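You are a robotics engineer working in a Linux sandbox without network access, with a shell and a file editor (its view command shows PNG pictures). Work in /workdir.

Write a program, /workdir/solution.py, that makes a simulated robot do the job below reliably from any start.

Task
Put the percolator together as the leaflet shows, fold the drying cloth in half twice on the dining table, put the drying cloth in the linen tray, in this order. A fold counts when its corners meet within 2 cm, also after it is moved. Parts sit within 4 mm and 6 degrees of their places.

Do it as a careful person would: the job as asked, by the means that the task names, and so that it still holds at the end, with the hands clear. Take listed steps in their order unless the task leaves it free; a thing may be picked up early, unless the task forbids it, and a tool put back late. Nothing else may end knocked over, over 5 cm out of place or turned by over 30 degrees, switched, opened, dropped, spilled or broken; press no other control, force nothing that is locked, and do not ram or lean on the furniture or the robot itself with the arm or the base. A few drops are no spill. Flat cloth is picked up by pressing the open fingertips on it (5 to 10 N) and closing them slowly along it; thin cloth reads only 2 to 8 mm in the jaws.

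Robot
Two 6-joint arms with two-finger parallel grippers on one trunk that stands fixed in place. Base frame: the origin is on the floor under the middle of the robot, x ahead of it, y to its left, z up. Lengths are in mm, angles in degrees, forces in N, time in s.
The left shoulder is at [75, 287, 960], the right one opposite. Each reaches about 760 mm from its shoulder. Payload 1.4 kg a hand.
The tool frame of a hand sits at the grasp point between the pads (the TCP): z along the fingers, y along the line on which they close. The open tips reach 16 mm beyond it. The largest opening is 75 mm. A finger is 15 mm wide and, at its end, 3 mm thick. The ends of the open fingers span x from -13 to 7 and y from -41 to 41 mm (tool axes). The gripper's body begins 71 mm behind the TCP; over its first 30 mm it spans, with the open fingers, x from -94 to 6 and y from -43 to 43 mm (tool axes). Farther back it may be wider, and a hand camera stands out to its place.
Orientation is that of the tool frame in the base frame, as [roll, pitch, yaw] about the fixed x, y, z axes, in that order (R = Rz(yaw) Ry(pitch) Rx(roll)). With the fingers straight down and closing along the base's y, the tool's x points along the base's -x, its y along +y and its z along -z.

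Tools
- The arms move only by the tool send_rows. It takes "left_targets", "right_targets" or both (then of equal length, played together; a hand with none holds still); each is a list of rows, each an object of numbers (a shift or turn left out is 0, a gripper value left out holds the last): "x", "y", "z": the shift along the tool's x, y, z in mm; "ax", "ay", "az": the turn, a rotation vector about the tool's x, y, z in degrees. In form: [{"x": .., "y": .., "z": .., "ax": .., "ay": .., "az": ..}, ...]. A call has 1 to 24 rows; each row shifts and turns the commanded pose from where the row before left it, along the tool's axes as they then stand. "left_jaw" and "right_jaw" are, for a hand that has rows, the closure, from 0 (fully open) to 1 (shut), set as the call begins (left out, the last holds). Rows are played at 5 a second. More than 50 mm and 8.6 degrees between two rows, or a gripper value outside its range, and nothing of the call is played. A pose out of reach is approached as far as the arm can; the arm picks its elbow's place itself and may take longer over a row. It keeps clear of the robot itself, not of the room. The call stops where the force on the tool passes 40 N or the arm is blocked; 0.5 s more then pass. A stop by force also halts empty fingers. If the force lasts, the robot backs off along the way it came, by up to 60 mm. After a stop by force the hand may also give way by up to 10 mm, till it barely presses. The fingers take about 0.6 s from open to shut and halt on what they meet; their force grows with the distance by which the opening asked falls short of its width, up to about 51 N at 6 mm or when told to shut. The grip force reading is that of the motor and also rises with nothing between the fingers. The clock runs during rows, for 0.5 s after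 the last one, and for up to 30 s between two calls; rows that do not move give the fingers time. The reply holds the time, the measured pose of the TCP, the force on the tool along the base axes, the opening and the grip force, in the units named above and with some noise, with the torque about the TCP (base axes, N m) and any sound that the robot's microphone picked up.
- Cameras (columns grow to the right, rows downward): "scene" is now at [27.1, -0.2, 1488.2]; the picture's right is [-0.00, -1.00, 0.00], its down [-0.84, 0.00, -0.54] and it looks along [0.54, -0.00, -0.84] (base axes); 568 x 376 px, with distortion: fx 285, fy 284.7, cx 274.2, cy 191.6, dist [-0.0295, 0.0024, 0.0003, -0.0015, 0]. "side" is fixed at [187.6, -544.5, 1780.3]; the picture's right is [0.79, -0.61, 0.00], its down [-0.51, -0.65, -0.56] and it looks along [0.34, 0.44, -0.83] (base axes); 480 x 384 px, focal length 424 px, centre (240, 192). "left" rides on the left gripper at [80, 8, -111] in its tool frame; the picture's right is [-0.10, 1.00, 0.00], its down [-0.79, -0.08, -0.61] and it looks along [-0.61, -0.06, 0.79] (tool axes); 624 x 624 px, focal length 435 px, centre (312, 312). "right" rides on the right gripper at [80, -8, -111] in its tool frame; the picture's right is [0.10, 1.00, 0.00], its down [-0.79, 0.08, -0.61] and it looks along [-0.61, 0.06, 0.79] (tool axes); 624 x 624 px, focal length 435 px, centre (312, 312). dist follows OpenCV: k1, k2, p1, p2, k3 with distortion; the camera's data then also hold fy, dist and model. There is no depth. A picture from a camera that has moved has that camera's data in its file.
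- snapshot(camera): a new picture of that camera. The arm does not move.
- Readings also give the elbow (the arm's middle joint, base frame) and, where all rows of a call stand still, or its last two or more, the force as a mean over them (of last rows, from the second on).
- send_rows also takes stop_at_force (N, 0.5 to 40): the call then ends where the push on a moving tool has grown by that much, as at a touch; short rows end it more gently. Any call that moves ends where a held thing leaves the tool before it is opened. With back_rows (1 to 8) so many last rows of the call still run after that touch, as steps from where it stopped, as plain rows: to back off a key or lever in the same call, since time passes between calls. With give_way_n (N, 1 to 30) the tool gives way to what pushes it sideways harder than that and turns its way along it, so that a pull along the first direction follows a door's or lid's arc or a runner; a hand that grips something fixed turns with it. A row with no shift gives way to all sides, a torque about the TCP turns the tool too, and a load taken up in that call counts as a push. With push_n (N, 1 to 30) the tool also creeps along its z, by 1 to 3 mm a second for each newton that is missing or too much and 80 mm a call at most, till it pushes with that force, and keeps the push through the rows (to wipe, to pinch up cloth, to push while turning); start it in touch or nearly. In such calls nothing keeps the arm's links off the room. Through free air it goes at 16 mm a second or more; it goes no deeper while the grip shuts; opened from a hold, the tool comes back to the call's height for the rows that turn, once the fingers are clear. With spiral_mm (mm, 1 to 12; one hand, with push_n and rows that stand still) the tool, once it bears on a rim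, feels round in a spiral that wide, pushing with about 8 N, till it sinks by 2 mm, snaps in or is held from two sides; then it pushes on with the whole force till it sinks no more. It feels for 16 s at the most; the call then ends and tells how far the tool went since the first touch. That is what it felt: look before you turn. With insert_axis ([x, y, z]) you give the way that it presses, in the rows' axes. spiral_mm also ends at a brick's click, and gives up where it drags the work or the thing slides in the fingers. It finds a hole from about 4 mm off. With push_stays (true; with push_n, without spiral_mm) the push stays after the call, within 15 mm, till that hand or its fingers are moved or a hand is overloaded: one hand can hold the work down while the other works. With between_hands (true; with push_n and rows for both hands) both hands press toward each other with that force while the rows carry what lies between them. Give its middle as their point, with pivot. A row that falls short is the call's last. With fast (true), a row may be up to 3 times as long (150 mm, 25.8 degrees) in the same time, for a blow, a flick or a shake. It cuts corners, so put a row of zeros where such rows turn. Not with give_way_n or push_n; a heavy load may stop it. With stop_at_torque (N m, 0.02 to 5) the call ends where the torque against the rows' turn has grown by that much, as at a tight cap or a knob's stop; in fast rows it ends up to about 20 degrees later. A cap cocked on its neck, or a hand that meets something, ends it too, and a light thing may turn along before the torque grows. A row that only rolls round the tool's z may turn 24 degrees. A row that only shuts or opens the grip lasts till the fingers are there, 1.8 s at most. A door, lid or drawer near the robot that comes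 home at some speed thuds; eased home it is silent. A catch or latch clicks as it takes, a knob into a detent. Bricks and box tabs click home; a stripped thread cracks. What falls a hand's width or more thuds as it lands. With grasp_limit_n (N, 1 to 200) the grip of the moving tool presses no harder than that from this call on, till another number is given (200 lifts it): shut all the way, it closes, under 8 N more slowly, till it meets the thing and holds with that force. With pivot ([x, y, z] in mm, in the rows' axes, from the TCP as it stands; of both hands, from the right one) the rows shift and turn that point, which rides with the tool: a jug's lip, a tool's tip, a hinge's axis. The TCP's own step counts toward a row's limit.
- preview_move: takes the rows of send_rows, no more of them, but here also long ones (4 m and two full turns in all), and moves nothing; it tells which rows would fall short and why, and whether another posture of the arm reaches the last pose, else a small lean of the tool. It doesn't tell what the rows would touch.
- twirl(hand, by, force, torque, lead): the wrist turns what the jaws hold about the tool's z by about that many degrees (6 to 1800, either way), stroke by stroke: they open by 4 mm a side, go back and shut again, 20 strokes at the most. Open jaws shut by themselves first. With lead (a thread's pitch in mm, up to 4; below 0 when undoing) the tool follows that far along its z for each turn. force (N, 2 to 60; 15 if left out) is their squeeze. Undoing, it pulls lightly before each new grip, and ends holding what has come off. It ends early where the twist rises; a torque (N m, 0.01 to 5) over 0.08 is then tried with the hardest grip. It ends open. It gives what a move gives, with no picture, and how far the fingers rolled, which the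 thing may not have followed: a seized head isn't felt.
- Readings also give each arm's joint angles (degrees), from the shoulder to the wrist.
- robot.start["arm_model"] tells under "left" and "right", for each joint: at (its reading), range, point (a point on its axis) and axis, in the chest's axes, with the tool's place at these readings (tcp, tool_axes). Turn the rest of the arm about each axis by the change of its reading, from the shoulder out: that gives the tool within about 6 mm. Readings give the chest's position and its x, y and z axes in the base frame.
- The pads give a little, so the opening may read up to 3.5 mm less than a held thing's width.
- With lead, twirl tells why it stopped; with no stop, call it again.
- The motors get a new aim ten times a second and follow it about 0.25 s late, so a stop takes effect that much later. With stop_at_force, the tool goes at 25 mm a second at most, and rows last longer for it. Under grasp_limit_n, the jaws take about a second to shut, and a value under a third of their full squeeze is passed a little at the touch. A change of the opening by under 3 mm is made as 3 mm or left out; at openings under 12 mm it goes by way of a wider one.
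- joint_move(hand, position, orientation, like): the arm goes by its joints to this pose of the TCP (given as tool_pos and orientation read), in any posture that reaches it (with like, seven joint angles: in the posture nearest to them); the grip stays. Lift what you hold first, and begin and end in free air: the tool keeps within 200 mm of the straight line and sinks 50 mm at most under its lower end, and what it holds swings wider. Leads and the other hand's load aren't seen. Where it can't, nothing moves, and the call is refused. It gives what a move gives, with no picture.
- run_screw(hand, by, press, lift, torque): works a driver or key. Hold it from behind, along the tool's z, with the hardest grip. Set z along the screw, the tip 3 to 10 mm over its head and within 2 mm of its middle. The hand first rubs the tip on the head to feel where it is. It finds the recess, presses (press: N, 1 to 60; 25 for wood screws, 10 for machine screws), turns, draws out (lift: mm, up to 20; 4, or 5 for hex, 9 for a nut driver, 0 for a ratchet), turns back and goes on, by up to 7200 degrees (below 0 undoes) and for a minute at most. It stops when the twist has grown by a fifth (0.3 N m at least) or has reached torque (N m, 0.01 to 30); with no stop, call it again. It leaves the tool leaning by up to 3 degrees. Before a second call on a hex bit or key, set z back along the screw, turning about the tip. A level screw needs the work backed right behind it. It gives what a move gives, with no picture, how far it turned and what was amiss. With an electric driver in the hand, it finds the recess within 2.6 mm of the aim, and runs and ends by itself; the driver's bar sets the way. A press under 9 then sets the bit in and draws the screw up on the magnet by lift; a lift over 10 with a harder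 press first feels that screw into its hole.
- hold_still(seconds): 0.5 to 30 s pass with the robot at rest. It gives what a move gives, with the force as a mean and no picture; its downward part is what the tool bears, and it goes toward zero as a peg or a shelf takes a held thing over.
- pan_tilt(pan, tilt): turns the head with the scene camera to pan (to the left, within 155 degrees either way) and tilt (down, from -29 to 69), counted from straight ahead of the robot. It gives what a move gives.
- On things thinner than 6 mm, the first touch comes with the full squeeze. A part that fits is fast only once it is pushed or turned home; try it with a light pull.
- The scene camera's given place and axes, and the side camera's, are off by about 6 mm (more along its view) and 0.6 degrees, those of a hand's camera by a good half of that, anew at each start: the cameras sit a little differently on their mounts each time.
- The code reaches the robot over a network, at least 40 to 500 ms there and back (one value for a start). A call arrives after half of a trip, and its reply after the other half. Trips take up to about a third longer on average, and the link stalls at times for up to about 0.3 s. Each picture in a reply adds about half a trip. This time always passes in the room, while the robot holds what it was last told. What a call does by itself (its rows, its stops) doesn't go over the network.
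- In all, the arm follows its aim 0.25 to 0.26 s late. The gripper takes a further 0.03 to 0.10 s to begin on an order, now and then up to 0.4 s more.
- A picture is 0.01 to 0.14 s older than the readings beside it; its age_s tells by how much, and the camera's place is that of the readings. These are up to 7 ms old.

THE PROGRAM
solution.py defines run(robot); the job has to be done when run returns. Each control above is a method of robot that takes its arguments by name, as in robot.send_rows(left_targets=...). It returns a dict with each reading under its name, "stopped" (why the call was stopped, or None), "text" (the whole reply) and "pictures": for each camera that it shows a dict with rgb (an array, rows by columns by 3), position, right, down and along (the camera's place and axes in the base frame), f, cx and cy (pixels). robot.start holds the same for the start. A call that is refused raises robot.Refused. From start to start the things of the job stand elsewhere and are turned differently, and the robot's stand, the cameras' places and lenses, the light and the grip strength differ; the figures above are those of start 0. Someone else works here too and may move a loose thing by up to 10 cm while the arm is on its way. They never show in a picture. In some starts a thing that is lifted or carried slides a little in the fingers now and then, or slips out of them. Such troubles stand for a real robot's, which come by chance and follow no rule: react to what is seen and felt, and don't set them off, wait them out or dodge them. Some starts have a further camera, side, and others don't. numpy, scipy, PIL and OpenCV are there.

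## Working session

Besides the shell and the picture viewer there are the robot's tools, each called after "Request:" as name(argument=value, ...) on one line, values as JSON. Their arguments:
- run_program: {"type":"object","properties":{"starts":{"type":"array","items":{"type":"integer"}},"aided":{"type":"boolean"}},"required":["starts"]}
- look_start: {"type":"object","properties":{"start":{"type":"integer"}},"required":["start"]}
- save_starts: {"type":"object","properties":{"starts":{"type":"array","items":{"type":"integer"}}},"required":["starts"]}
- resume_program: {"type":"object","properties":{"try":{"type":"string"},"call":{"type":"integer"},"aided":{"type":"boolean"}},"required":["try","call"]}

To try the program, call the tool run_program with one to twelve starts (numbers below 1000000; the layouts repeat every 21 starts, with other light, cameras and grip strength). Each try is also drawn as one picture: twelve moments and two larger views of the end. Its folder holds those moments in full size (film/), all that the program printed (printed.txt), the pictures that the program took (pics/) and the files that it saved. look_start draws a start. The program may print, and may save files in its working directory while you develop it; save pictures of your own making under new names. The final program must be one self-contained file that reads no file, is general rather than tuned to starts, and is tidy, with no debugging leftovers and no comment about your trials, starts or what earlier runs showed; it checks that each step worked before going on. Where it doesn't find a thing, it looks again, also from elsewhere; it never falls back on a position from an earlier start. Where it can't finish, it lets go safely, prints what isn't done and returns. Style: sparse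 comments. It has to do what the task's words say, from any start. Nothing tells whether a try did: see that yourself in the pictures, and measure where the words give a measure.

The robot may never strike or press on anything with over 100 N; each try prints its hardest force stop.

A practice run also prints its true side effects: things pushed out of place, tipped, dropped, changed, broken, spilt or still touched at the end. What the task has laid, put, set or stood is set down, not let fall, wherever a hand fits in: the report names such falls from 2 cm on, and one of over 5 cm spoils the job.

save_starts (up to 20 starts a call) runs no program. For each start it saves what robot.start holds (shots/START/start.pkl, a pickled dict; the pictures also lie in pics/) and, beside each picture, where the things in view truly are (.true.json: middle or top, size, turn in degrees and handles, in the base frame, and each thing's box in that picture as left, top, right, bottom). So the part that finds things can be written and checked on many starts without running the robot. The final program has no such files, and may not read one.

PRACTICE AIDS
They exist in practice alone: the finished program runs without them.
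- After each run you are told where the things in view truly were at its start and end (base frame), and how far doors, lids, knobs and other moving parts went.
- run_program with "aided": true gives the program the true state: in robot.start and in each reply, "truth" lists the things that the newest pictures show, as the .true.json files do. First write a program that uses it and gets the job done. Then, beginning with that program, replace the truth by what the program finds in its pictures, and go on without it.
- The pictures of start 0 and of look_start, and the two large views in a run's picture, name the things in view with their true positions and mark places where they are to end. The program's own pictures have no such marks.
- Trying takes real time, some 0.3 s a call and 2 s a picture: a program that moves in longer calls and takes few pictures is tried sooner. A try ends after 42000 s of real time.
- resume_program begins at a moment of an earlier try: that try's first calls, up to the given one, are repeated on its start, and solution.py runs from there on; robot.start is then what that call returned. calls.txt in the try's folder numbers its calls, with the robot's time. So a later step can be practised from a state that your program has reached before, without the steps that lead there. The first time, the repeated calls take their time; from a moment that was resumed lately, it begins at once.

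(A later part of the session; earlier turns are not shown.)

```bash
cd /workdir && cat dev/src/f_assemble.py
```

```text
# Per part: the height of the fingertips on it and its width there; the heights of its foot over the table where it
# meets what takes it and where it is seated; what takes it, and its play there.
Step = namedtuple("Step", "grip width entry seat taker play")
STEPS = {
    "stem": Step(106.0, 9.6, 115.0, 4.0, "pot", 1.7),
    "spring": Step(6.0, 17.2, 135.0, 55.0, "stem", 0.7),
    "cup": Step(27.0, 58.0, 135.0, 75.0, "stem", 0.35),
    "plate": Step(5.5, 22.0, 135.0, 115.0, "stem", 0.35),
    "lid": Step(35.0, 29.0, 115.0, 108.0, "pot", 1.2),
    "knob": Step(10.5, 29.7, 153.6, 145.4, "lid", 0.5),
}
PITCHES = np.arange(0.0, 61.0, 5.0)
SWINGS = np.arange(-100.0, 101.0, 10.0)


def grip_place(name, foot, R):
    return foot + (STEPS[name].grip + 0.35 * jaw_gap(name) * np.abs(R[..., 2:, 1])) * UP - 15 * R[..., 2]


def jaw_gap(name):
    return min(STEPS[name].width + 20, 75)


def held_pitch(part):
    return np.abs(PITCHES - np.arccos(-part.frame[2, 2]) / DEG).argmin()


class Assembler(Finder):
    """Stacks the parts in the pot with the right hand."""

    def stances(self, name, foot, lifts, width, wanted, skip, lean=0.0):
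        """For every pitch: the cost and the tool axes of the best stance to hold a part on a plumb line over foot."""
        arm, yaws = self.right, heading(foot - self.right.base) + SWINGS
        R = rot(level(yaws) * lean * DEG) @ facing(yaws, PITCHES[:, None])
        q, miss = arm.solve(grip_place(name, foot + np.reshape(lifts, (-1, 1, 1, 1)) * UP, R), R)
        gap = self.room.clearance(arm, q, width, skip, load=False, table=20).min(0)
        cramped = np.maximum(6 - np.minimum(q - arm.limits[0], arm.limits[1] - q).min((0, -1)) / DEG, 0)
        cost = (40 * np.square(np.maximum(1 - gap / wanted, 0)) + 100 * (gap < 2) + 200 * (miss.max(0) > 0.5)
                + 1.5 * cramped + 0.05 * np.abs(SWINGS) + 0.4 * abs(lean))
        self.gaps = gap[np.arange(len(PITCHES)), cost.argmin(1)]  #D
        return cost.min(1), R[np.arange(len(PITCHES)), cost.argmin(1)]

    def pick_stances(self, part, foot, leans=(0,)):
        skip = self.stack() + [part] if foot[2] > TABLE + 20 else [part]
        costs, axes = (np.array(column) for column in zip(*(
            self.stances(part.name, foot, (0, 15, 40), jaw_gap(part.name), 14, skip, lean) for lean in leans)))
        return costs.min(0), axes[costs.argmin(0), np.arange(len(PITCHES))]

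    def fit_stances(self, part):
        _, width, entry, seat, _, _ = STEPS[part.name]
        lifts = (seat + 12 * (part.name == "spring"), entry, max(entry, 135) + 22)
        return self.stances(part.name, self.parts["pot"].at(), lifts, width + 5, 6, [part] + [p for p in self.stack() if p.seated])

    def plan(self, part):
        """Tool axes for taking the part and for putting it, and the spot for a change of grip where one is needed."""
        pick_cost, pick_R = self.pick_stances(part, part.at(), (0, -12, 12, -24, 24) if part.name == "spring" else (0,))
        fit_cost, fit_R = self.fit_stances(part)
        fit_cost = fit_cost + 0.25 * np.abs(PITCHES - 10)
        k = (pick_cost + fit_cost).argmin()
        best = pick_cost[k] + fit_cost[k] - 20, pick_R[k], fit_R[k], None
        LOG("plan", PITCHES[k], pick_cost[k], fit_cost[k])  #D
        if pick_cost[k] + fit_cost[k] > (pick_cost + 0.1 * PITCHES).min() + fit_cost.min() + 20:
            for spot in self.free_spots(part):
                spot_cost, spot_R = self.pick_stances(part, spot)
                costs = pick_cost + spot_cost + 0.1 * PITCHES + (spot_cost + fit_cost).min()
                k = costs.argmin()
                if costs[k] < best[0]:
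                    best = costs[k], pick_R[k], spot_R[k], spot
                    LOG("plan staged", PITCHES[k], pick_cost[k], spot_cost[k], costs[k], spot)  #D
        if best[0] > 190:
            raise Trouble(f"the {part.name} is out of reach")
        return best[1:]

    def free_spots(self, part, count=8):
        """Bare spots of the table, between the places where things have stood."""
        spots = np.array([a + t * (b - a) for a, b in itertools.permutations(self.first_places, 2) for t in (0, 0.2, 0.4)])
        cloth = np.vstack([self.scene.cloth()[::5], [0, 0, 0]])
        room = np.minimum(self.room.distance(spots + 15 * UP, [part]), norm(spots[:, None] - cloth).min(1) + 30)
        merit = np.minimum(room - part.shape.radius, 70) - 0.3 * np.abs(norm((spots - self.right.base)[:, :2]) - 430).clip(70)
        merit[room < part.shape.radius + 25] = -np.inf
        for _ in range(count):
            if merit.max() > -np.inf:
                spot = spots[merit.argmax()]
                merit[norm(spots - spot) < 35] = -np.inf
                yield spot

    def sight(self, part):
        """Look at a part that is about to be taken, which must still be where it was."""
        before = part.at()
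        self.belief.loosen([part.name], [1.5, 1.5, 0, 0, 0])
        if (self.scan(self.view("right"), part).get(part.name) or 0) < MATCH:
            part.sure = False
        if not part.sure or norm(part.at() - before) > 15:
            raise Trouble(f"the {part.name} is not where it was")

    def pick(self, part, R):
        arm, name = self.right, part.name
        self.jaws(arm, jaw_gap(name))
        self.travel(arm, grip_place(name, part.at() + 42 * UP, R), R)
        for lift in (16, 0):
            self.sight(part)
            self.glide(arm, grip_place(name, part.at() + lift * UP, R), R, 12)
        self.sight(part)
        self.settle(arm, grip_place(name, part.at(), R), R)
        LOG("miss", (arm.pose()[0] - grip_place(name, part.at(), R)) @ rot(UP * heading(R[:, 1]) * DEG - UP * np.pi / 2))  #D
        self.jaws(arm, 0, rest=8, grasp_limit_n=25)
        LOG("width", arm.width, self.reply["right_grip_force"])  #D
        if not -4.5 < arm.width - STEPS[name].width < 2:
            part.sure = False
            raise Trouble(f"the jaws missed the {name}")
        part.attach(arm)
        arm.load = part
        self.nudge(arm, 30 * UP, step=12)
        self.check(part, first=True)

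    def check(self, part, first=False):
        """Measure how the part sits in the hand; tells whether the pot is where it was."""
        arm, belief = self.right, self.belief
        if arm.width < STEPS[part.name].width - 6:
            raise Trouble(f"the {part.name} slipped out")
        view, saved = self.view("right"), belief.save()
        tilts = np.array([0.7, 1] if part.name in ("spring", "knob") else [1.5, 3]) * DEG
        for slid, spread in enumerate(([1 if first else 0.5, 0.7, 0.8, *tilts], [1.5, 1, 5, *(3 * tilts)])):
            belief.reset(part.name, part.hold, spread)
            match, hold = track(view, [part], self.covers(view))[part.name], belief[part.name].copy()
            belief.restore(saved)
            belief.reset(part.name, hold, np.zeros(5))
            if match is None or match > 0.6:
                break
        if (first or slid) and (match or 0) > MATCH:
            if slid: LOG("SLID", part.hold, hold)  #D
            part.hold = hold
        matches = self.follow_stack(view)
        SHOW(self, view, self.stack() + [part], dict(matches, **{part.name: match}))  #D
        LOG("   off", *self.offset(part), "tilt", part.pose()[1][:2, 2] / DEG, "F", arm.force[2], "hand", hold[:3], hold[3:] / DEG)  #D
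        return (matches["pot"] or 0) > MATCH

    def follow_stack(self, view):
        """Fit the pot and the parts in it, which may have shifted within their play."""
        for spread in (0.3, 4.0):
            self.belief.loosen(["pot"], [spread, spread, 0, 0, 0])
            for part in (part for part in self.stack() if part.seated):
                step, shift = STEPS[part.name], 0.7 * self.belief[part.name][:2]
                part.put(np.r_[shift, step.seat - (STEPS[step.taker].seat if step.taker in STEPS else 0)], step.play, part.carrier)
            matches = self.follow(view, self.stack())
            if matches["pot"] is None or matches["pot"] > MATCH:
                break
        return matches

    def goal(self, part, height):
        """Where on the axis of what takes this part its foot would be at this height over the table."""
        p, R = self.parts[STEPS[part.name].taker].pose()
        return p + R[:, 2] * (TABLE + height - p[2])

    def offset(self, part):
        foot = part.at()
        return (foot - self.goal(part, foot[2] - TABLE))[:2], foot[2] - TABLE

    def steer(self, part, place, hop=True, **options):
        """Bring the held part's foot to a place, upright. A hop leaves the joints' friction alike each time."""
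        (foot, R), (tool, tool_R) = part.pose(), self.right.pose()
        turn = np.cross(R[:, 2], UP)
        turn *= hop and norm(turn) > 0.8 * DEG
        via = [7 * UP + 3 * tool_R[:, 1], 3 * UP, 1 * UP] if hop else []
        return self.nudge(self.right, place + rot(turn) @ (tool - foot) - tool, turn, 12, via, rest=2, **options)

    def insert(self, part, bias):
        """Line the part up just over its seat's mouth and lower it; tells whether it went in."""
        entry, arm = STEPS[part.name].entry, self.right
        for k in range(6):
            self.steer(part, self.goal(part, entry + 2.5 + 3 * (k == 0)) + bias)
            self.check(part)
            offset, height = self.offset(part)
            if norm(offset - bias[:2]) < (0.4 if part.name == "knob" else 0.7) and height < entry + 6:
                break
        self.nudge(arm, (entry - 7 - height) * UP, step=2.5, rest=2)
        self.check(part)
        return self.offset(part)[1] < entry - 3.5

    def lower(self, part, seat):
        """Lower the held part till it bears; gives the height that it has reached."""
        height, stalls = self.offset(part)[1], 0
        while height > seat + 0.3 and stalls < 2:
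            target = max(seat - 2.5, height - 25)
            centred = part.name in ("stem", "cup", "lid") and seat > 0 and height < 118 and not stalls
            place = self.parts["pot"].at() if centred else part.at()
            self.steer(part, np.r_[place[:2], TABLE + target], hop=False, stop_at_force=12)
            self.check(part)
            height, before = self.offset(part)[1], height
            stalls += before - height < 1 or height < seat + 1.5
        return height

    def centre(self, cup):
        """By its tube, the cup draws the stem to the middle of the pot."""
        self.lower(cup, STEPS["cup"].seat + 11)
        for _ in range(4):
            shift = (self.parts["pot"].at() - cup.at()) * [1, 1, 0]
            if norm(shift) > 1.2:
                self.nudge(self.right, shift, rest=2)
                self.check(cup)

    def let_go(self, part, rise):
        self.jaws(self.right, min(STEPS[part.name].width + 7, 75), rest=5)
        self.right.load = None
        part.put(part.at() * [1, 1, 0] + TABLE * UP, 1.5)
        self.nudge(self.right, rise * UP, step=15)

    def set_down(self, part, spot, R):
        arm = self.right
        self.travel(arm, grip_place(part.name, spot + 25 * UP, R), R)
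        self.check(part)
        self.steer(part, spot + 12 * UP)
        self.lower(part, 0.0)
        self.let_go(part, 42)

    def fit(self, part, R):
        arm, entry, seat = self.right, STEPS[part.name].entry, STEPS[part.name].seat
        for attempt in range(3):
            self.travel(arm, grip_place(part.name, self.parts["pot"].at(max(entry, 135) + 22), R), R)
            if self.check(part):
                break
            LOG("POT LOST")  #D
            self.locate(self.parts["pot"])
            cost, R = (column[held_pitch(part)] for column in self.fit_stances(part))
            if cost > 60 or attempt == 2:
                raise Trouble("the pot is not where it was")
        ahead, aside = np.cross(R[:, 1], UP), R[:, 1]
        for x, y in ((0, 0), (0, 0), (1, 0), (-1, 0), (0, 1), (0, -1), (2, 0), (-2, 0), (1, 1), (-1, -1), (1, -1), (-1, 1), (3, 0), (-3, 0)):
            LOG("try", x, y)  #D
            if self.insert(part, (0.7 if part.name == "knob" else 1.3) * (x * ahead + y * aside)):
                if part.name == "cup":
                    self.centre(part)
                if self.lower(part, seat + 13 * (part.name == "spring")) < seat + (18 if part.name == "spring" else 3):
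                    self.let_go(part, max(entry - seat + 25, 40))
                    return self.confirm(part)
            self.nudge(arm, (entry + 3 - self.offset(part)[1] + np.clip(arm.p[2] - arm.aim[0][2], 0, 20)) * UP, step=12)
            self.check(part)
        raise Trouble(f"the {part.name} does not go in")

    def confirm(self, part):
        """Look whether a part that was let go has stayed on its seat."""
        part.put(np.zeros(3), 1, self.parts[STEPS[part.name].taker])
        for swing in (None, 30, -30):
            view = self.view("right") if swing is None else self.lookout(self.right, part.at(), swing, 130)
            matches = self.follow_stack(view)
            SHOW(self, view, self.stack(), matches)  #D
            if (matches[part.name] or 0) > MATCH or not self.in_plain_sight(view, part):
                return
        part.put(part.at() * [1, 1, 0] + TABLE * UP, 20)
        part.known = part.sure = False
        raise Trouble(f"the {part.name} has not stayed in its place")

    def mount(self, part):
        """Take a part to its seat, or to a spot where it can be taken better."""
        for thing in (self.parts["pot"], part):
            if not thing.sure:
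                self.locate(thing)
        pick_R, put_R, spot = self.plan(part)
        self.pick(part, pick_R)
        if spot is None:
            self.fit(part, put_R)
        else:
            self.set_down(part, spot, put_R)

    def recover(self, part):
        """After a mishap: rise clear, and end with an empty hand."""
        arm = self.right
        if arm.load and arm.width < STEPS[part.name].width - 6:
            arm.load, part.sure = None, False
            part.put(part.at() * [1, 1, 0] + TABLE * UP, 20)
        elif not arm.load:
            self.jaws(arm, max(arm.width, jaw_gap(part.name)))
        self.nudge(arm, np.clip(TABLE + 180 - arm.pose()[0][2], 10, 110) * UP, step=15)
        if arm.load:
            self.locate(self.parts["pot"])
            k = held_pitch(part)
            choices = [(cost[k], R[k], spot) for spot in self.free_spots(part, 4) for cost, R in [self.pick_stances(part, spot)]]
            if choices:
                _, R, spot = min(choices, key=lambda choice: choice[0])
                self.set_down(part, spot, R)

    def assemble(self):
        for part in (self.parts[name] for name in STEPS):
            for _ in range(7):
                if not part.seated:
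                    KEEP(self, part.name)  #D
                    try:
                        self.mount(part)
                    except Trouble as trouble:
                        LOG("TROUBLE", trouble)  #D
                        self.recover(part)
            if not part.seated:
                raise Trouble(f"the {part.name} is not in its place")
            LOG("SEATED", part.name, part.at() - self.parts["pot"].at(), TRUE(part.name, "pot"))  #D
```

```bash
cd /workdir && cat dev/src/g_fold.py dev/src/y_run.py
```

```text
class Folder(Assembler):
    """Folds the cloth with both hands and lays it in the tray."""

    def reach(self, goals, step=22.0, **options):
        """Fingertips to their places, straight and in step; a hand leans where it must."""
        ends = {arm: arm.reading_for(*arm.stance(*goal)) for arm, goal in goals.items()}
        count = max(len(between(arm.aim, end, step)) for arm, end in ends.items())
        return self.play({arm: between(arm.aim, end, step, count=count) for arm, end in ends.items()}, **options)

    def press(self, arms, drop, force):
        """Lower the fingertips by drop and press them down, without tilting the hands."""
        paths = {}
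        for arm in arms:
            (shift, turn), touch = arm.lead(-force * UP), (arm.aim[0] - drop * UP, arm.aim[1])
            paths[arm] = between(arm.aim, touch, 7) + between(touch, (touch[0] + shift, turn @ touch[1]), 20, count=3)
        self.play(paths, rest=2)

    def squeeze(self, arms, width, rest, **options):
        closures = {arm.side + "_jaw": float(1 - width / 75) for arm in arms}
        return self.play({arm: [] for arm in arms}, rest, **closures, **options)

    def outlooks(self):
        """Pictures of the whole table, from more and more places."""
        for arm in self.arms.values():
            self.park(arm)
        yield self.view("scene")
        if "side" in self.robot.start["pictures"]:
            yield self.view("side")
        for pan, tilt in ((25, 55), (-10, 50), (5, 60)):
            self.take(self.robot.pan_tilt(pan=pan, tilt=tilt))
            self.belief.loosen(["scene"], [1, 1, 1] + [0.2 * DEG] * 3)
            yield self.view("scene")

    def find_cloth(self):
        tray_seen = cloth_seen = False
        for view in self.outlooks():
            tray_seen = tray_seen or self.find_furniture(view)
            points = view.cloth()
            points = points[(np.abs(points - [450, 50, TABLE]) < [320, 480, 10]).all(1)]
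            if len(points) > 1500 and not cloth_seen:
                points = points[norm(points - np.median(points, 0)) < 290]
                middle, size, yaw = cv2.minAreaRect(np.float32(points[:, :2]))
                self.cloth.put(middle, (yaw + 90 * (size[0] > size[1]) + 90) % 180 - 90, 8)
                match = self.cloth.fit(view, self.covers(view))
                cloth_seen = (np.abs(np.sort(size) - 2 * Cloth.HALF) < 45).all()
                LOG("cloth", len(points), middle, size, match, self.belief["cloth"])  #D
            if tray_seen and cloth_seen:
                return
        raise Trouble("the tray was not found" if cloth_seen else "the cloth was not found lying flat")

    def sight_cloth(self, arm):
        """Look at the cloth, which must still be where it was."""
        view = self.view(arm.side)
        match = self.cloth.fit(view, self.covers(view))
        strays = self.cloth.strays(view)
        LOG("  cloth", arm.side, match, strays, self.belief["cloth"][:2], self.belief["cloth"][2] / DEG)  #D
        SHOW(self, view, [self.cloth], {"cloth": match})  #D
        if match < 0.4 or strays > 0.02:
            raise Trouble("the cloth is not where it was")

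    def pinch_stance(self, arm):
        """How far from the middle this hand pinches the cloth, and its tool axes there."""
        p, R = self.cloth.pose()
        spans, swings, leans = grid(np.arange(156, 105, -8), np.arange(-10, 11, 5), np.arange(-15, 16, 5)).reshape(-1, 3).T
        axes = facing(heading(R[:, 1]) + swings, leans)
        tips = p - arm.mirror * spans[:, None] * R[:, 1]
        q, miss = arm.solve(tips - 16 * axes[..., 2] + np.reshape([0, 20, 45], (3, 1, 1)) * UP, axes)
        gap = self.room.clearance(arm, q, 62, table=50).min(0)
        cost = 200 * (miss.max(0) > 0.5) + 5 * np.maximum(12 - gap, 0) + 0.3 * (156 - spans) + 3.2 * np.abs(swings) + 0.5 * np.abs(leans)
        k = cost.argmin()
        LOG("pinch", arm.side, spans[k], swings[k], leans[k], gap[k], cost[k])  #D
        return spans[k], axes[k]

    def require_hold(self, *arms, least=1.2):
        if not all(least < arm.width < 2.7 * least for arm in arms):
            raise Trouble("the fingers do not hold the cloth")

    def pinch(self):
        """Both hands take up the cloth by its middle line."""
        hands, cloth, stances = (self.left, self.right), self.cloth, {}

        def goals(height):
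            return {arm: (cloth.at(PAR("px", (0, 3))[arm.mirror > 0], -arm.mirror * span, height), R) for arm, (span, R) in stances.items()}

        self.squeeze(hands, PAR("w", 62), 2)
        self.travel(self.left, *self.left.stance(cloth.at(40, 0, 200), facing(-20, 10)))
        self.sight_cloth(self.left)
        for arm in hands:
            stances[arm] = self.pinch_stance(arm)
            self.travel(arm, *arm.stance(*goals(130)[arm]))
            self.sight_cloth(arm)
        self.reach(goals(18), 15, rest=2)
        for arm in hands:
            self.sight_cloth(arm)
        for arm in hands:
            self.settle(arm, *arm.stance(*goals(18)[arm]))
        self.press(hands, 18, PAR("F", 11))
        LOG("pressed", *[(arm.tip() - goals(0)[arm][0], arm.force, "tilt", round(arm.pose()[1][2, 1] / DEG, 1)) for arm in hands])  #D
        for widths in PAR("stages", ((55, 41), (41, 21), (21, 10))):
            self.play({arm: [] for arm in hands}, 2, left_jaw=1 - widths[0] / 75, right_jaw=1 - widths[1] / 75)
            LOG(" closing", *[(arm.tip() - goals(0)[arm][0], arm.force, "tilt", round(arm.pose()[1][2, 1] / DEG, 1)) for arm in hands])  #D
        self.squeeze(hands, 0, 6, grasp_limit_n=40)
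        LOG("pinched", *[(arm.tip() - goals(0)[arm][0], arm.width) for arm in hands])  #D
        PICS(self, "pinched", "left", "right", look=False)  #D
        self.require_hold(*hands)
        self.lean = np.arcsin(self.left.pose()[1][:, 2] @ cloth.pose()[1][:, 1]) / DEG
        across, along, _ = ((self.view("left").cloth() - self.left.tip()) @ cloth.pose()[1]).T
        width = np.ptp(np.percentile(np.r_[0, across[(np.abs(across) < 170) & (np.abs(along - 5) < 55)]], [0.05, 99.95]))
        LOG("ridge", width, self.lean)  #D
        if width < 214:
            raise Trouble("the cloth has risen in two ridges")

    def fold_once(self):
        """Lift the cloth by its middle and lay it down toward the robot. The left hand keeps its hold."""
        hands = self.left, self.right
        middle, axes = self.cloth.pose()
        holds = {arm: ((arm.tip() - middle) @ axes[:, 1] - PAR("pull", 3) * arm.mirror, axes.T @ arm.pose()[1]) for arm in hands}
        crease = np.array([max(345, self.room.leaflet.foot[0] - 300), np.clip(self.parts["pot"].at()[1] + 309, middle[1] - 10, middle[1] + 45), TABLE])
        for place, R in ((middle + 35 * UP, axes), (middle + 140 * UP, axes), (crease + [170, 0, 140], EYE),
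                         (crease + [100, 0, 105], EYE), (crease + 9 * UP, EYE), (crease + 6 * UP, EYE)):
            self.reach({arm: (place + span * R[:, 1], R @ tool) for arm, (span, tool) in holds.items()}, 25)
            self.require_hold(*hands)
        self.jaws(self.right, 19, rest=5)
        self.nudge(self.right, -50 * self.right.pose()[1][:, 2])
        self.travel(self.right, np.array([250, self.right.tip()[1] - 250, 1000.0]), facing(0, 10))
        PICS(self, "strip", "left", look=False)  #D

    def turn(self):
        """The left hand lifts its end of the strip and turns it over like a page."""
        hold = self.left.tip() * [1, 1, 0] + TABLE * UP
        for shift, yaw, pitch in (([10, 0, 100], 80, 0), ([40, 0, 175], 20, 0), ([70, -20, 180], -50, 0),
                                  ([85, -40, 175], -100, 0), ([85, -40, 183], -100, 20)):
            self.reach({self.left: (hold + shift, facing(yaw, pitch + self.lean))}, 25)
            self.require_hold(self.left)

    def find_flap(self, view, half, guess, height, yaw=0.0, within=60):
        """The free corner of the layer on top, and axes: outward across the stripes, and along them to the crease."""
        xs, ys = guess[:2, None] + [-within, within + 1]
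        corner, yaw, score = self.sweep(view, np.float32(view.teal()), self.cloth.flap_marks(half, height), xs, ys, yaw + np.arange(-20, 21, 10), 0.1)
        LOG("flap", corner, yaw, score)  #D
        if score < 0.55:
            raise Trouble("the cloth does not lie as it should")
        corner, axes, match = self.cloth.fit_flap(view, self.covers(view), half, corner, yaw, height)
        SHOW(self, view, [self.cloth], {"cloth": match})  #D
        return corner, axes

    def held_corner(self):
        """Where the corner stands out of the right hand's jaws, in their plane, from the fingertips."""
        view, (_, R), tip = self.view("left"), self.right.pose(), self.right.tip()
        offsets = grid(np.arange(-20, 70, 0.5), [0], np.arange(-60, 30, 0.5))[:, 0]
        pixels = view.project(tip + offsets @ R.T)
        teal = np.uint8((sample(np.float32(view.teal()), pixels) > 0.5) & view.shows(pixels, 0))
        points = offsets[cv2.morphologyEx(teal, cv2.MORPH_OPEN, np.ones((3, 3))) > 0]
        return points[(points @ [0.7, 0, -0.7]).argmax()] if len(points) > 200 else np.zeros(3)

    def lay(self, corner, axes, held, steps):
        """Both hands carry their end of the strip over the other end; gives the right hand's last goal."""
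        yaw = heading(axes[:, 1])
        for l_place, pitch, roll, r_place, tip, turn in steps:
            R = rot(axes @ [-tip, turn, 0] * DEG) @ facing(yaw - 22, 90, -90)
            goal = corner + axes @ r_place - R @ held * [1, 1, 0], R
            self.reach({self.left: (corner + axes @ l_place, rot(-roll * DEG * axes[:, 1]) @ facing(yaw - 180, pitch + self.lean)), self.right: goal}, 20)
        return goal

    def take_corners(self, corner, axes):
        """The right hand clamps the two corners that hang from the left, and shows them to the left hand's camera."""
        left, right, R = self.left, self.right, facing(80, 63)
        hang, place = (left.tip(), left.pose()[1]), left.tip() + [0, PAR("cy", -54), -84]
        steps = [([-70, 188, 178], 25, 10, [-15, 155, 100], 15, 55), ([-85, 180, 165], 30, 10, [-22, 150, 105], 35, 0)]
        self.jaws(right, 75)
        self.travel(right, *right.stance(place - 90 * level(80) + 10 * UP, R))
        for _ in range(3):
            self.reach({right: (place, R)}, 10)
            self.settle(right, *right.stance(place, R))
            self.jaws(right, 30, rest=2)
            self.jaws(right, 0, rest=6, grasp_limit_n=40)
            change = np.array([-10, 0, 15])
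            if right.width > 1.2:
                self.lay(corner, axes, np.zeros(3), steps)
                held = self.held_corner()
                CORNERS(self, "held", False); LOG("held", held, right.width, *[(c + self.off - right.tip()) @ right.pose()[1] for c in _T.get("cloth", {}).get("own_corners", [])[2:]])  #D
                if 12 < held[0] < 46 and -48 < held[2] < -5:
                    return held
                change = held - [27, 0, -22] if held[0] > 12 else np.array([-22, 0, 0])
                self.lay(corner, axes, np.zeros(3), steps[:1])
                self.reach({left: hang, right: (place, R)}, 20)
            self.jaws(right, 75)
            place = place + R @ change
            self.reach({right: (place - 70 * level(80), R)}, 15)
        raise Trouble("the hanging corners could not be taken")

    def fold_again(self):
        left, right = self.left, self.right
        self.turn()
        corner, axes = self.find_flap(self.view("scene"), 1, left.tip() + [5, -200, 0], 3)
        CORNERS(self, "turned", False); LOG("lying", corner, heading(axes[:, 1]), "hang", np.mean(_T["cloth"]["own_corners"][2:], 0) + self.off - left.tip() if "cloth" in _T else "")  #D
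        KEEP(self, "turned")  #D
        held, yaw = self.take_corners(corner, axes), heading(axes[:, 1])
        goal = self.lay(corner + axes @ [PAR("ax", -3), PAR("ay", -2), 0], axes, held,
                        [([-107, 165, 135], 28, 35, [0, 122, 112], 35, 10), ([-112, 110, 100], 28, 45, [0, 66, 88], 35, 20),
                         ([-112, 65, 50], 28, 45, [0, 20, 42], 35, 22), ([-112, 45, 22], 28, 45, [0, 0, PAR("rz", 18)], 35, 22)])
        self.require_hold(left, right)
        self.jaws(left, 20, rest=5)
        self.nudge(left, axes @ [-15, 0, 30], step=15)
        self.reach({left: (corner + axes @ [-40, 150, 150], facing(yaw - 180, 0))}, left_jaw=0.0)
        self.settle(right, *right.stance(*goal), within=1.5, tries=2)
        PICS(self, "left off", "left", look=False)  #D
        self.jaws(right, 12, rest=5)
        self.nudge(right, 3 * UP - 36 * level(yaw - 23), step=8)
        self.reach({right: (right.tip() + 20 * UP, right.pose()[1])})
        self.reach({right: (corner + axes @ [-40, -10, 90], facing(60, 50, -45))})
        self.flap = corner, axes

    def measure_pack(self):
        """Check the folded cloth from above; gives the length from its corners to the second crease."""
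        arm, (corner, axes) = self.left, self.flap
        for _ in range(3):
            if norm(arm.tip() - corner - axes @ [-40, 150, 150]) > 15:
                self.travel(arm, *arm.stance(corner + axes @ [-40, 150, 150], facing(heading(axes[:, 1]) - 180, 0)))
            view = self.view("left")
            points = (view.cloth(TABLE + 6) - corner) @ axes
            points = points[norm(points - [-70, 95, 0]) < 260]
            if len(points) < 2000:
                raise Trouble("the folded cloth is not where it was")
            shift = axes @ [np.percentile(points[:, 0], 99.5), np.percentile(points[:, 1], 0.5) + 5, 0]
            corner = corner + shift
            LOG("pack shift", shift)  #D
            if norm(shift) < 35:
                break
        self.flap = corner, axes = self.find_flap(view, -1, corner, 7, heading(axes[:, 0]), 12)
        across, along, _ = ((view.cloth(TABLE + 6) - corner) @ axes).T
        band = along[(np.abs(across + 35) < 30) & (np.abs(along - 100) < 160)]
        first, length = np.percentile(band, [0.2, 99.8])
        CORNERS(self, "folded", False); LOG("length", first, length, np.percentile(across[np.abs(along - 20) < 40], [0.2, 99.8]), heading(axes[:, 1]))  #D
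        if first < -30 or not 165 < length < 212:
            raise Trouble("the corners of the cloth do not meet")
        return length

    def overlap(self):
        """How far the cloth reaches in between the left hand's fingers."""
        view, offsets = self.view("left"), grid([-35], np.arange(-26, 26, 0.5), np.arange(-75, 20, 0.5))[0]
        teal = sample(np.float32(view.teal()), view.project(self.left.tip() + offsets @ self.left.pose()[1].T)) > 0.5
        return np.max(-offsets[cv2.morphologyEx(np.uint8(teal), cv2.MORPH_OPEN, np.ones((5, 5))) > 0, 2], initial=0)

    def scoop(self):
        """The right hand pins the cloth while the left slices a finger under the second crease and shuts on it."""
        left, right, length = self.left, self.right, self.measure_pack()
        corner, axes = self.flap
        edge, yaw = corner + axes @ [-PAR("b", 35), length, 0], heading(axes[:, 1]) - 180

        def lower_tip(depth, height, side=0, width=55):
            """The flattest stance that is clear of the tray, with the lower fingertip this far under the crease."""
            R = facing(yaw, np.arange(60.0, 44.0, -3.0), -90)
            tips = edge + axes @ [side, -depth, height] + width / 2 * R[..., 1] * np.sign(R[:, 2:, 1])
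            k = np.argmax(np.r_[self.room.clearance(left, left.solve(tips - 16 * R[..., 2], R)[0], width, table=30)[:-1] > 4, True])
            return tips[k], R[k]

        start = [lower_tip(-12, height) for height in (8, 0)]
        self.jaws(left, 55, rest=1)
        self.travel(left, *left.stance(start[1][0] + 50 * UP, start[1][1]))
        pin = edge + axes @ [PAR("pb", -25), -PAR("pa", 92), 24], facing(70, 45, -90)
        self.jaws(right, 0, rest=1)
        self.travel(right, *right.stance(pin[0] + 20 * UP, pin[1]))
        self.reach({right: pin, left: start[0]}, 10)
        self.settle(right, *right.stance(*pin), within=2, tries=2)
        self.press([right], 16, PAR("pin", 6))
        for extra in (0, 5, -4, 9):
            depth = PAR("d", 42) + extra
            self.reach({left: lower_tip(-12, -5)}, 4)
            for k, reached in enumerate(np.linspace(4, depth, PAR("n", 5))):
                self.reach({left: lower_tip(reached, -5, -45 * (k % 2))}, 6)
            overlap = self.overlap()
            CORNERS(self, "scooped", False); LOG("  at", overlap, (left.tip() - lower_tip(depth, 0)[0]) @ axes, left.force, (right.tip() - corner) @ axes, right.force, np.arccos(-left.pose()[1][2, 2]) / DEG)  #D
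            if overlap > PAR("least", 30):
                for width in (32, 24, 16, 8, 3):
                    self.reach({left: lower_tip(depth - 4, PAR("rise", 0.55) * (55 - width) - 5, 0, width)}, 30,
                               left_jaw=1 - width / 75 if width > 3 else 1.0, grasp_limit_n=40)
                self.jaws(left, 0, rest=4)
                PICS(self, "gripped", "left", look=False); LOG("  grip", left.width)  #D
                if 3.2 < left.width < 8.6:
                    break
            self.reach({left: lower_tip(depth - 15, 12)}, 10, left_jaw=1 - 55 / 75)
            self.reach({left: start[0]}, 10)
        self.nudge(right, axes @ [0, -20, 60], step=15)
        self.require_hold(left, least=3.2)
        self.park(right)
        self.reach({left: (left.tip() * [1, 1, 0] + (TABLE + 70) * UP, facing(yaw, 55, -90))})
        PICS(self, "lifted", "scene", look=False)  #D
        self.require_hold(left, least=3.2)

    def in_tray(self, ahead, aside, height, yaw, pitch, spin=-90):
        """A goal for the fingertips that counts from the middle of the tray, ahead along its length."""
        middle, axes = self.room.tray.pose()
        turn = (heading(axes[:, 0]) + 90) % 180 - 90
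        return middle + rot(UP * turn * DEG) @ [ahead, aside, height], facing(turn + yaw, pitch, spin)

    def carry(self):
        """Draw the cloth over the rim and round into the tray, its corners trailing."""
        arm = self.left
        self.reach({arm: (self.in_tray(PAR("u2", -15), -110, 100, 0, 0)[0], facing(heading(arm.pose()[1][:, 2]), 50, -90))})
        for goal in PAR("path", ((25, -50, 85, -75, 45), (20, 0, 55, -60, 45), (-5, 38, 45, -35, 45), (-40, 54, 25, 0, 45))):
            PICS(self, ("to", *goal[:2]), "scene", look=False)  #D
            self.require_hold(arm, least=3.2)
            self.reach({arm: self.in_tray(*goal)})
        self.put_down()

    def put_down(self):
        """The upper finger pins the cloth to the tray's floor while the lower one swings out from under it."""
        arm = self.left
        for width, pitch, height in ((0, 30, 13), (12, 15, 12), (22, 4, 10), (34, 0, 10), (46, 0, 10), (58, 0, 10)):
            self.reach({arm: self.in_tray(PAR("u", -52) - width / 2, PAR("v", 54), height, PAR("yaw", 4), pitch)}, 10, left_jaw=1 - width / 75)
            LOG("  down", (arm.tip() - self.room.tray.pose()[0]) @ self.in_tray(0, 0, 0, 0, 180, 0)[1], arm.force, arm.width)  #D
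        self.nudge(arm, 70 * UP, step=12)
        self.reach({arm: self.in_tray(-50, 0, 160, 0, 0, 0)}, left_jaw=0.0)
        C = PICS(self, "RESULT", "left", look=False); LOG("in tray", (C.mean(0) + self.off - self.room.tray.pose()[0]) @ self.in_tray(0, 0, 0, 0, 180, 0)[1] if C is not None else "", _T.get("cloth", {}).get("top_z"))  #D

    def release_cloth(self):
        """Bring down what the fingers hold of the cloth, open them and draw them away."""
        holding = [arm for arm in self.arms.values() if 1.2 < arm.width < 13 and not arm.load]
        if holding:
            drop = min(arm.tip()[2] - TABLE - 18 - 30 * (self.room.distance(arm.tip() * [1, 1, 0] + (TABLE + 20) * UP) < 40) for arm in holding)
            if drop > 12:
                self.play({arm: between(arm.aim, (arm.aim[0] - drop * UP, arm.aim[1]), 20) for arm in holding}, stop_at_force=15)
        for arm in self.arms.values():
            if arm in holding:
                self.jaws(arm, 62 if arm.pose()[1][2, 2] < -0.9 else 20, rest=5)
            if arm in holding or arm.tip()[2] < TABLE + 60:
                self.nudge(arm, 15 * UP - 50 * arm.pose()[1][:, 2], step=15)
                self.nudge(arm, 40 * UP)

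    def fold(self):
        for last in (False, False, False, True):
            self.find_cloth()
            self.off = (self.cloth.at(0, 0, 0) - np.mean(_T["cloth"]["own_corners"], 0)) * [1, 1, 0] if "cloth" in _T else 0; C0 = np.mean(_T["cloth"]["own_corners"], 0) if "cloth" in _T else 0; KEEP(self, "flat")  #D
            try:
                self.pinch()
                self.off = (self.cloth.at(0, 0, 0) - C0) * [1, 1, 0]  #D
                self.fold_once()
                break
            except Trouble as trouble:
                LOG("TROUBLE", trouble)  #D
                if last:
                    raise trouble
                self.release_cloth()
        if PAR("stop", 0) == 1: raise Trouble("stop")  #D
        self.fold_again()
        KEEP(self, "folded")  #D

    def stow(self):
        self.scoop()
        KEEP(self, "scooped")  #D
        self.carry()


class Job(Folder):
    """The whole job, step by step."""

    def build(self):
        self.survey()
        if PAR("fake", 0): self.parts["lid"].put([0, 0, 108], 1, self.parts["pot"]); self.parts["knob"].put([0, 0, 37.4], 1, self.parts["lid"]); return  #D
        self.assemble()
        KEEP(self, "assembled")  #D

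    def withdraw(self):
        """Set down what the hands hold and take them clear."""
        if self.right.load:
            self.recover(self.right.load)
        self.release_cloth()
        for arm in self.arms.values():
            self.park(arm)


def run(robot):
    NOTE(robot.start); _LOG[2] = 0; NEXTPAR(robot)  #D
    job = Job(robot)
    steps = [(job.build, "put the percolator together"), (job.fold, "fold the cloth twice"), (job.stow, "put the cloth in the tray")]
    try:
        while steps:
            steps[0][0]()
            steps.pop(0)
        print("Done.")
    except (Trouble, robot.Refused) as trouble:
        LOG("GAVE UP", trouble)  #D
        print(f"Stopped: {trouble}. Not done: {'; '.join(words for _, words in steps)}.")
    try:
        job.withdraw()
    except (Trouble, robot.Refused) as trouble:
        print(f"The hands could not be parked: {trouble}.")
```

```bash
cd /workdir && cat cl.sh ev.sh lg.sh par.sh; cat dev/x36.py; cat dev/ed.py; cat dev/q13.py dev/q14.py; cat dev/lib.py; ls runs | tail -20; nproc; free -g
```

```text
#!/bin/bash
# cloth log of the given run dirs; X = extra pattern
for d in "$@"; do echo "== $d"; grep -E "^PAR|^CORNERS|GAVE|STOP|SHORT|TROUBLE|${X:-zzzz}" runs/$d/log.txt | grep -vE "${V:-zzzz}" | sed -E 's/^CORNERS //; s/  */ /g; s/\. / /g; s/\.\]/]/g; s/\[ /[/g; s/, / /g' | sed -E "${S:-s/ L \[.*//}" | cut -c1-${W:-150}; done
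#!/bin/bash
# events of the given run dirs
for d in "$@"; do echo "== $d"; grep -E "TROUBLE|SLID|DOUBT|STOP|SHORT|RESYNC|GAVE|SEATED|staged|^try|${X:-zzzz}" runs/$d/log.txt | grep -v "^try 0 0" | cut -c1-${W:-130} | uniq -c | sed 's/^ *1 //' ; done
#!/bin/bash
for d in $(ls -d /workdir/runs/* | tail -${1:-1}); do echo $d; grep -v "^   t \|^route" $d/log.txt | grep "${2:-.}" | cut -c1-220; done
#!/bin/bash
rm -rf /workdir/dev/taken; mkdir /workdir/dev/taken; python3 -c "
import json,sys; json.dump(eval(sys.argv[1]),open('/workdir/dev/queue.json','w'))" "$1"


def checkpoint(robot,cls):
    import glob,re
    for f in sorted(glob.glob('/workdir/runs/*/k*.pkl'))[::-1]:
        if int(f.split('/')[3][:3])<95: break
        try: j=AGAIN(cls,robot,f)
        except Exception: continue
        if max(norm(a.p-robot.start[a.side+'_tool_pos']) for a in j.arms.values())<0.6:
            LOG('FROM',f); NEXTPAR(robot,re.search(r'start(\d+)',f)[1]); return j,f.split('_')[-1][:-4]
    raise Exception('no checkpoint')
def run(robot):
    j,name=checkpoint(robot,Job)
    try:
        if name in STEPS: j.assemble()
        if name in STEPS or name in('assembled','flat'): j.fold()
        if name=='scooped': j.carry()
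        else: j.stow()
    except Trouble as e: print('GAVE UP',e); LOG('GAVE UP',e)
def sub(p,a,b):
    p='/workdir/dev/src/'+p if '/' not in p else p
    s=open(p).read(); assert s.count(a)==1,(p,a,s.count(a)); open(p,'w').write(s.replace(a,b))
def cut(p,a,z,b):
    """replace from the start of a up to (not including) z"""
    p='/workdir/dev/src/'+p if '/' not in p else p
    s=open(p).read(); assert s.count(a)==1,(p,a,s.count(a)); i=s.index(a); k=s.index(z,i+1) if z else len(s); open(p,'w').write(s[:i]+b+s[k:])
from lib import *
from lib import _load
np.set_printoptions(precision=1,linewidth=220)
step=int(sys.argv[1])
for run in sys.argv[2:]:
    S=sorted(glob.glob(f'/workdir/runs/{run}/s[0-9]*.pkl')); print(run); last=None
    for f in S:
        d,cam,pic,T=_load(f)
        if cam!='right' or int(f[-7:-4])>260: continue
        b=d['belief']; z=b['right']/Arm.ERRORS; m=b['right mount']
        if last is None or norm(z-last)>step/10 or f==S[-1]: print(f[-7:-4],'|z|=%.1f'%norm(z),z,m[:3]); last=z
from lib import *
from lib import _load
np.set_printoptions(precision=1,linewidth=220)
for a in sys.argv[1:]:
    run,*calls=a.split(':')
    for c in map(int,calls):
        j,v=at(run,c); b=j.belief
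        err={n:(p.at()[:2]-j.T[n]['centre'][:2]).round(1).tolist() for n,p in j.parts.items() if p.known and not p.carrier and n in j.T}
        lid=j.parts['lid']; eye=v.pose()[0]; M=np.c_[EYE,-skew(lid.at())]@(lid.twist()-v.twist()); sd=np.sqrt(np.diag(M@b.cov@M.T))
        p0=lid.at(); b.loosen(['lid'],[8,8,8,3*DEG,3*DEG]); m=track(v,[lid],j.covers(v))['lid']
        print(run,c,'q',(j.right.q/DEG).round(),'err',err,'sd',sd,'free fit',m and round(m,2),lid.at()-p0,b['lid'][3:]/DEG)
import glob,pickle,json,sys,time
for _f in sorted(glob.glob('/workdir/dev/src/[a-y]_*.py')): exec(compile(open(_f).read(),_f,'exec'))
sys.path.insert(0,'/workdir/dev')
from mont import mont
np.set_printoptions(suppress=True,precision=2,linewidth=170)
NAMES={'coffee pot':'pot','pump stem':'stem','copper spring':'spring','coffee filter cup':'cup','spreader plate':'plate','coffee pot lid':'lid','amber knob':'knob'}
def things(st):
    T={}
    for f in glob.glob(f'/workdir/shots/{st}/pics/*.true.json'):
        for t in json.load(open(f))['things']: T[NAMES.get(t['name'],t['name'])]=t
    return T
def start(st): return pickle.load(open(f'/workdir/shots/{st}/start.pkl','rb'))
def draw(view,bodies,covers,k=1):
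    im=cv2.resize(view.rgb[...,::-1],None,fx=k,fy=k,interpolation=cv2.INTER_CUBIC)
    for b in bodies:
        o=Outline(view,b,covers if b.name!='fingers' else [])
        if len(o.points):
            for x in o.projected()[0]: cv2.circle(im,tuple(np.int32(((x+.5)*k-.5)*16)),10,(0,0,255),-1,shift=4)
    return im
def at(run,call,cls=None):
    """state just before a snapshot was processed, and its view"""
    d=glob.glob(f'/workdir/runs/{run}')[0]; st,cam,pic,T=_load(f'{d}/s{call:03d}.pkl'); cls=cls or globals().get('Job') or globals().get('Folder') or Assembler; j=cls.__new__(cls); vars(j).update(st)
    for f in j.fingers.values(): f.__init__(f.arm)
    S=sorted(glob.glob(d+'/s[0-9]*.pkl')); P=[p for p in sorted(glob.glob(d+'/pics/*.png')) if '/000_' not in p][-len(S):]
    pic['rgb']=cv2.imread(P[S.index(f'{d}/s{call:03d}.pkl')])[...,::-1]; j.T=T
    return j,View(pic,cam,j.belief,j.arms.get(cam))
099_start73
099_start76
099_start79
099_start82
100_start104
100_start88
100_start93
100_start94
100_start97
100_start99
101_start94
102_start94
103_start100
103_start101
103_start102
103_start103
103_start114
103_start118
103_start120
103_start90
2
               total        used        free      shared  buff/cache   available
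Mem:               3           0           3           0           0           3
Swap:              0           0           0
```

```bash
cd /workdir && W=170 ./cl.sh 103_start118 103_start120 | head -90
```

```text
== 103_start118
PAR 13 {}
233 pinched spread 470 O [530 -282 1] rel [[-220 -3 0] [39 389 0] [-198 399 0]] 43 [-237 10 0]
244 strip spread 402 O [452 -257 3] rel [[15 -8 -2] [29 394 0] [21 393 -2]] 43 [-8 -1 -2]
250 turned spread 152 O [425 -138 3] rel [[15 -10 -2] [-19 115 78] [8 104 77]] 43 [27 -11 -1]
262 held spread 192 O [426 -138 3] rel [[14 -10 -2] [28 117 118] [30 120 138]] 43 [2 3 20]
272 left off spread 41 O [430 -138 3] rel [[10 -10 -2] [-17 -3 18] [-13 -4 32]] 43 [4 -1 14]
277 folded spread 22 O [430 -138 3] rel [[10 -10 -2] [-12 -7 1] [-4 -8 2]] 43 [8 -1 1]
290 scooped spread 22 O [430 -138 3] rel [[10 -10 -2] [-12 -7 1] [-4 -8 2]] 43 [8 -1 1]
297 gripped spread 20 O [431 -137 3] rel [[9 -9 -2] [-11 -7 1] [-3 -8 2]] 43 [8 -1 1]
302 lifted spread 21 O [446 -114 3] rel [[9 -9 -2] [-12 -8 1] [-4 -7 2]] 43 [8 1 1]
304 to 25 -50 spread 21 O [487 78 3] rel [[10 -8 -2] [-11 -10 1] [-4 -6 2]] 43 [7 4 1]
306 to 20 0 spread 21 O [539 107 3] rel [[11 -6 -2] [-9 -11 0] [-3 -7 1]] 43 [6 4 1]
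308 to -5 38 spread 18 O [571 153 31] rel [[11 -2 -1] [-4 -12 -2] [0 -7 3]] 43 [4 5 5]
310 to -40 54 spread 17 O [588 234 10] rel [[9 1 -2] [2 -14 1] [3 -9 2]] 43 [1 5 1]
320 RESULT spread 16 O [572 330 10] rel [[6 5 -2] [10 -10 1] [6 -4 2]] 43 [-4 6 1]
== 103_start120
PAR 15 {}
TROUBLE the pot is not where it was
STOP stopped in row 1 (right hand): the held thing left the tool; the commanded pose is now the measured one
278 pinched spread 473 O [560 -263 1] rel [[-241 -4 0] [2 402 0] [-238 399 0]] 43 [-240 -3 0]
289 strip spread 407 O [465 -242 3] rel [[-6 -9 -2] [3 398 0] [3 393 -2]] 43 [0 -5 -2]
295 turned spread 148 O [432 -124 3] rel [[-7 -8 -2] [3 121 70] [4 116 71]] 43 [1 -5 1]
307 held spread 192 O [431 -122 3] rel [[-6 -10 -2] [15 129 113] [12 132 126]] 43 [-3 3 13]
317 left off spread 31 O [431 -125 3] rel [[-7 -9 -2] [5 3 21] [3 -1 26]] 43 [-2 -4 5]
322 folded spread 20 O [431 -124 3] rel [[-7 -10 -2] [9 1 1] [10 -5 2]] 43 [1 -6 1]
336 scooped spread 20 O [431 -124 3] rel [[-7 -10 -2] [9 1 1] [10 -3 2]] 43 [1 -4 1]
343 gripped spread 20 O [431 -124 3] rel [[-6 -9 -2] [10 2 1] [11 -2 2]] 43 [1 -4 1]
348 lifted spread 20 O [436 -99 3] rel [[-7 -10 -2] [9 1 1] [10 -1 3]] 43 [1 -2 2]
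350 to 25 -50 spread 20 O [463 101 2] rel [[-7 -10 -1] [9 1 2] [9 0 4]] 43 [0 -1 2]
352 to 20 0 spread 19 O [503 122 2] rel [[-7 -9 -1] [10 0 1] [9 -3 3]] 43 [-1 -3 2]
354 to -5 38 spread 21 O [537 160 32] rel [[-2 -1 -15] [9 1 2] [8 -4 3]] 43 [-1 -5 1]
356 to -40 54 spread 16 O [576 231 10] rel [[1 -8 -2] [9 5 1] [10 -1 3]] 43 [1 -6 2]
366 RESULT spread 19 O [585 344 9] rel [[6 -6 -1] [4 9 2] [4 12 3]] 43 [0 3 1]
```

```bash
cd /workdir && W=170 V=" to |lifted|gripped|scooped" ./cl.sh 103_start100 103_start101 | head -60; for d in 118 120 100 101; do grep -E "^  at|  grip|ridge|^length|^held|in tray" runs/103_start$d/log.txt | cut -c1-200; done
```

```text
== 103_start100
PAR 16 {}
STOP stopped in row 2 (right hand): the held thing left the tool; the commanded pose is now the measured one
270 pinched spread 474 O [635 -219 1] rel [[-240 -23 0] [-29 401 0] [-271 378 0]] 43 [-242 -23 0]
281 strip spread 401 O [491 -178 3] rel [[-1 -8 -2] [-3 393 1] [-5 393 -2]] 43 [-2 0 -3]
287 turned spread 146 O [458 -70 3] rel [[-2 -8 -2] [-7 117 73] [-7 110 75]] 43 [0 -7 2]
296 held spread 194 O [458 -69 3] rel [[-2 -9 -2] [2 129 123] [-1 128 136]] 43 [-3 -1 13]
306 left off spread 34 O [460 -69 3] rel [[-2 -9 -2] [-4 4 21] [-5 1 30]] 43 [-1 -3 9]
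311 folded spread 11 O [460 -69 3] rel [[-2 -9 -2] [-2 1 1] [3 -1 3]] 43 [5 -2 2]
354 RESULT spread 9 O [590 394 10] rel [[9 -2 -2] [5 -3 0] [3 4 2]] 43 [-2 7 2]
== 103_start101
PAR 17 {}
TROUBLE the spring is not where it was
SHORT right hand out of reach approached as far as the arm can: row 1 (row 1: the arm can't take that pose from this posture; short by 7.0 mm and 0.0 degrees)
TROUBLE the lid is not where it was
SHORT right hand out of reach approached as far as the arm can: row 2 (row 2: the arm can't take that pose from this posture; short by 15.0 mm and 0.0 degrees)
250 pinched spread 470 O [603 -172 1] rel [[-236 -9 0] [-8 402 0] [-247 393 0]] 43 [-239 -9 0]
261 strip spread 405 O [519 -143 3] rel [[-4 -8 -2] [-9 397 0] [-13 394 -2]] 43 [-4 -3 -2]
267 turned spread 145 O [484 -26 3] rel [[-5 -7 -2] [-9 113 79] [-5 112 76]] 43 [4 -1 -3]
276 held spread 202 O [483 -24 3] rel [[-4 -8 -2] [5 131 123] [4 139 136]] 43 [-1 8 13]
286 left off spread 36 O [483 -23 3] rel [[-4 -9 -2] [-5 3 23] [-3 7 30]] 43 [2 4 7]
291 folded spread 10 O [483 -23 3] rel [[-4 -9 -2] [-4 -2 1] [-1 -4 2]] 43 [3 -2 1]
335 RESULT spread 10 O [599 446 10] rel [[8 -5 -2] [5 -6 1] [6 -2 3]] 43 [1 4 2]
ridge 224.82 -10.35
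held [ 29.    0.  -24.5] 2.5 [ 21.87  13.46 -19.88] [ 25.97  -5.25 -26.68]
length -1.72 189.3 [-129.83    7.7 ] 76.64
  at 39.0 [-1.46  1.49  1.23] [-1.3  2.1  2. ] [-63.16  94.52   1.66] [-0.4 -1.   5.9] 60.91
  grip 4.3
in tray [97.83 58.41 10.25] 780.0
ridge 232.51 -0.35
held [ 21.    0.  -17.5] 2.5 [25.53  6.86 -9.58] [ 24.34  -5.44 -15.45]
length -4.8 183.57 [-147.81   -4.02] 87.68
  at 37.0 [-11.37   7.94   1.56] [-1.7  2.7  5.1] [-63.71  88.23   1.1 ] [-0.6  0.8  5.4] 60.77
  grip 3.8
in tray [91.19 74.88 10.  ] 780.0
ridge 231.25 -0.68
held [ 28.    0.  -25.5] 2.6 [ 26.22   7.98 -18.1 ] [ 26.51  -2.45 -26.48]
length -5.14 182.16 [-127.34   -3.7 ] 89.65
  at 36.5 [-8.94  6.36  0.29] [-2.8  3.1  3.7] [-64.61  88.18   1.41] [-0.4 -0.2  6.2] 59.91
  grip 3.8
in tray [93.32 79.51 10.  ] 780.0
ridge 227.19 -0.06
held [ 32.    0.  -20.5] 2.5 [ 23.81   6.68 -16.67] [ 22.56  -8.54 -17.53]
length -4.61 186.24 [-128.9    -4.42] 85.95
  at 43.5 [-4.26  1.48  1.23] [-1.2  0.7  0.8] [-63.09  91.88   2.4 ] [-0.3  0.1  5.3] 60.19
  grip 3.9
in tray [83.99 74.28 10.5 ] 782.0
```

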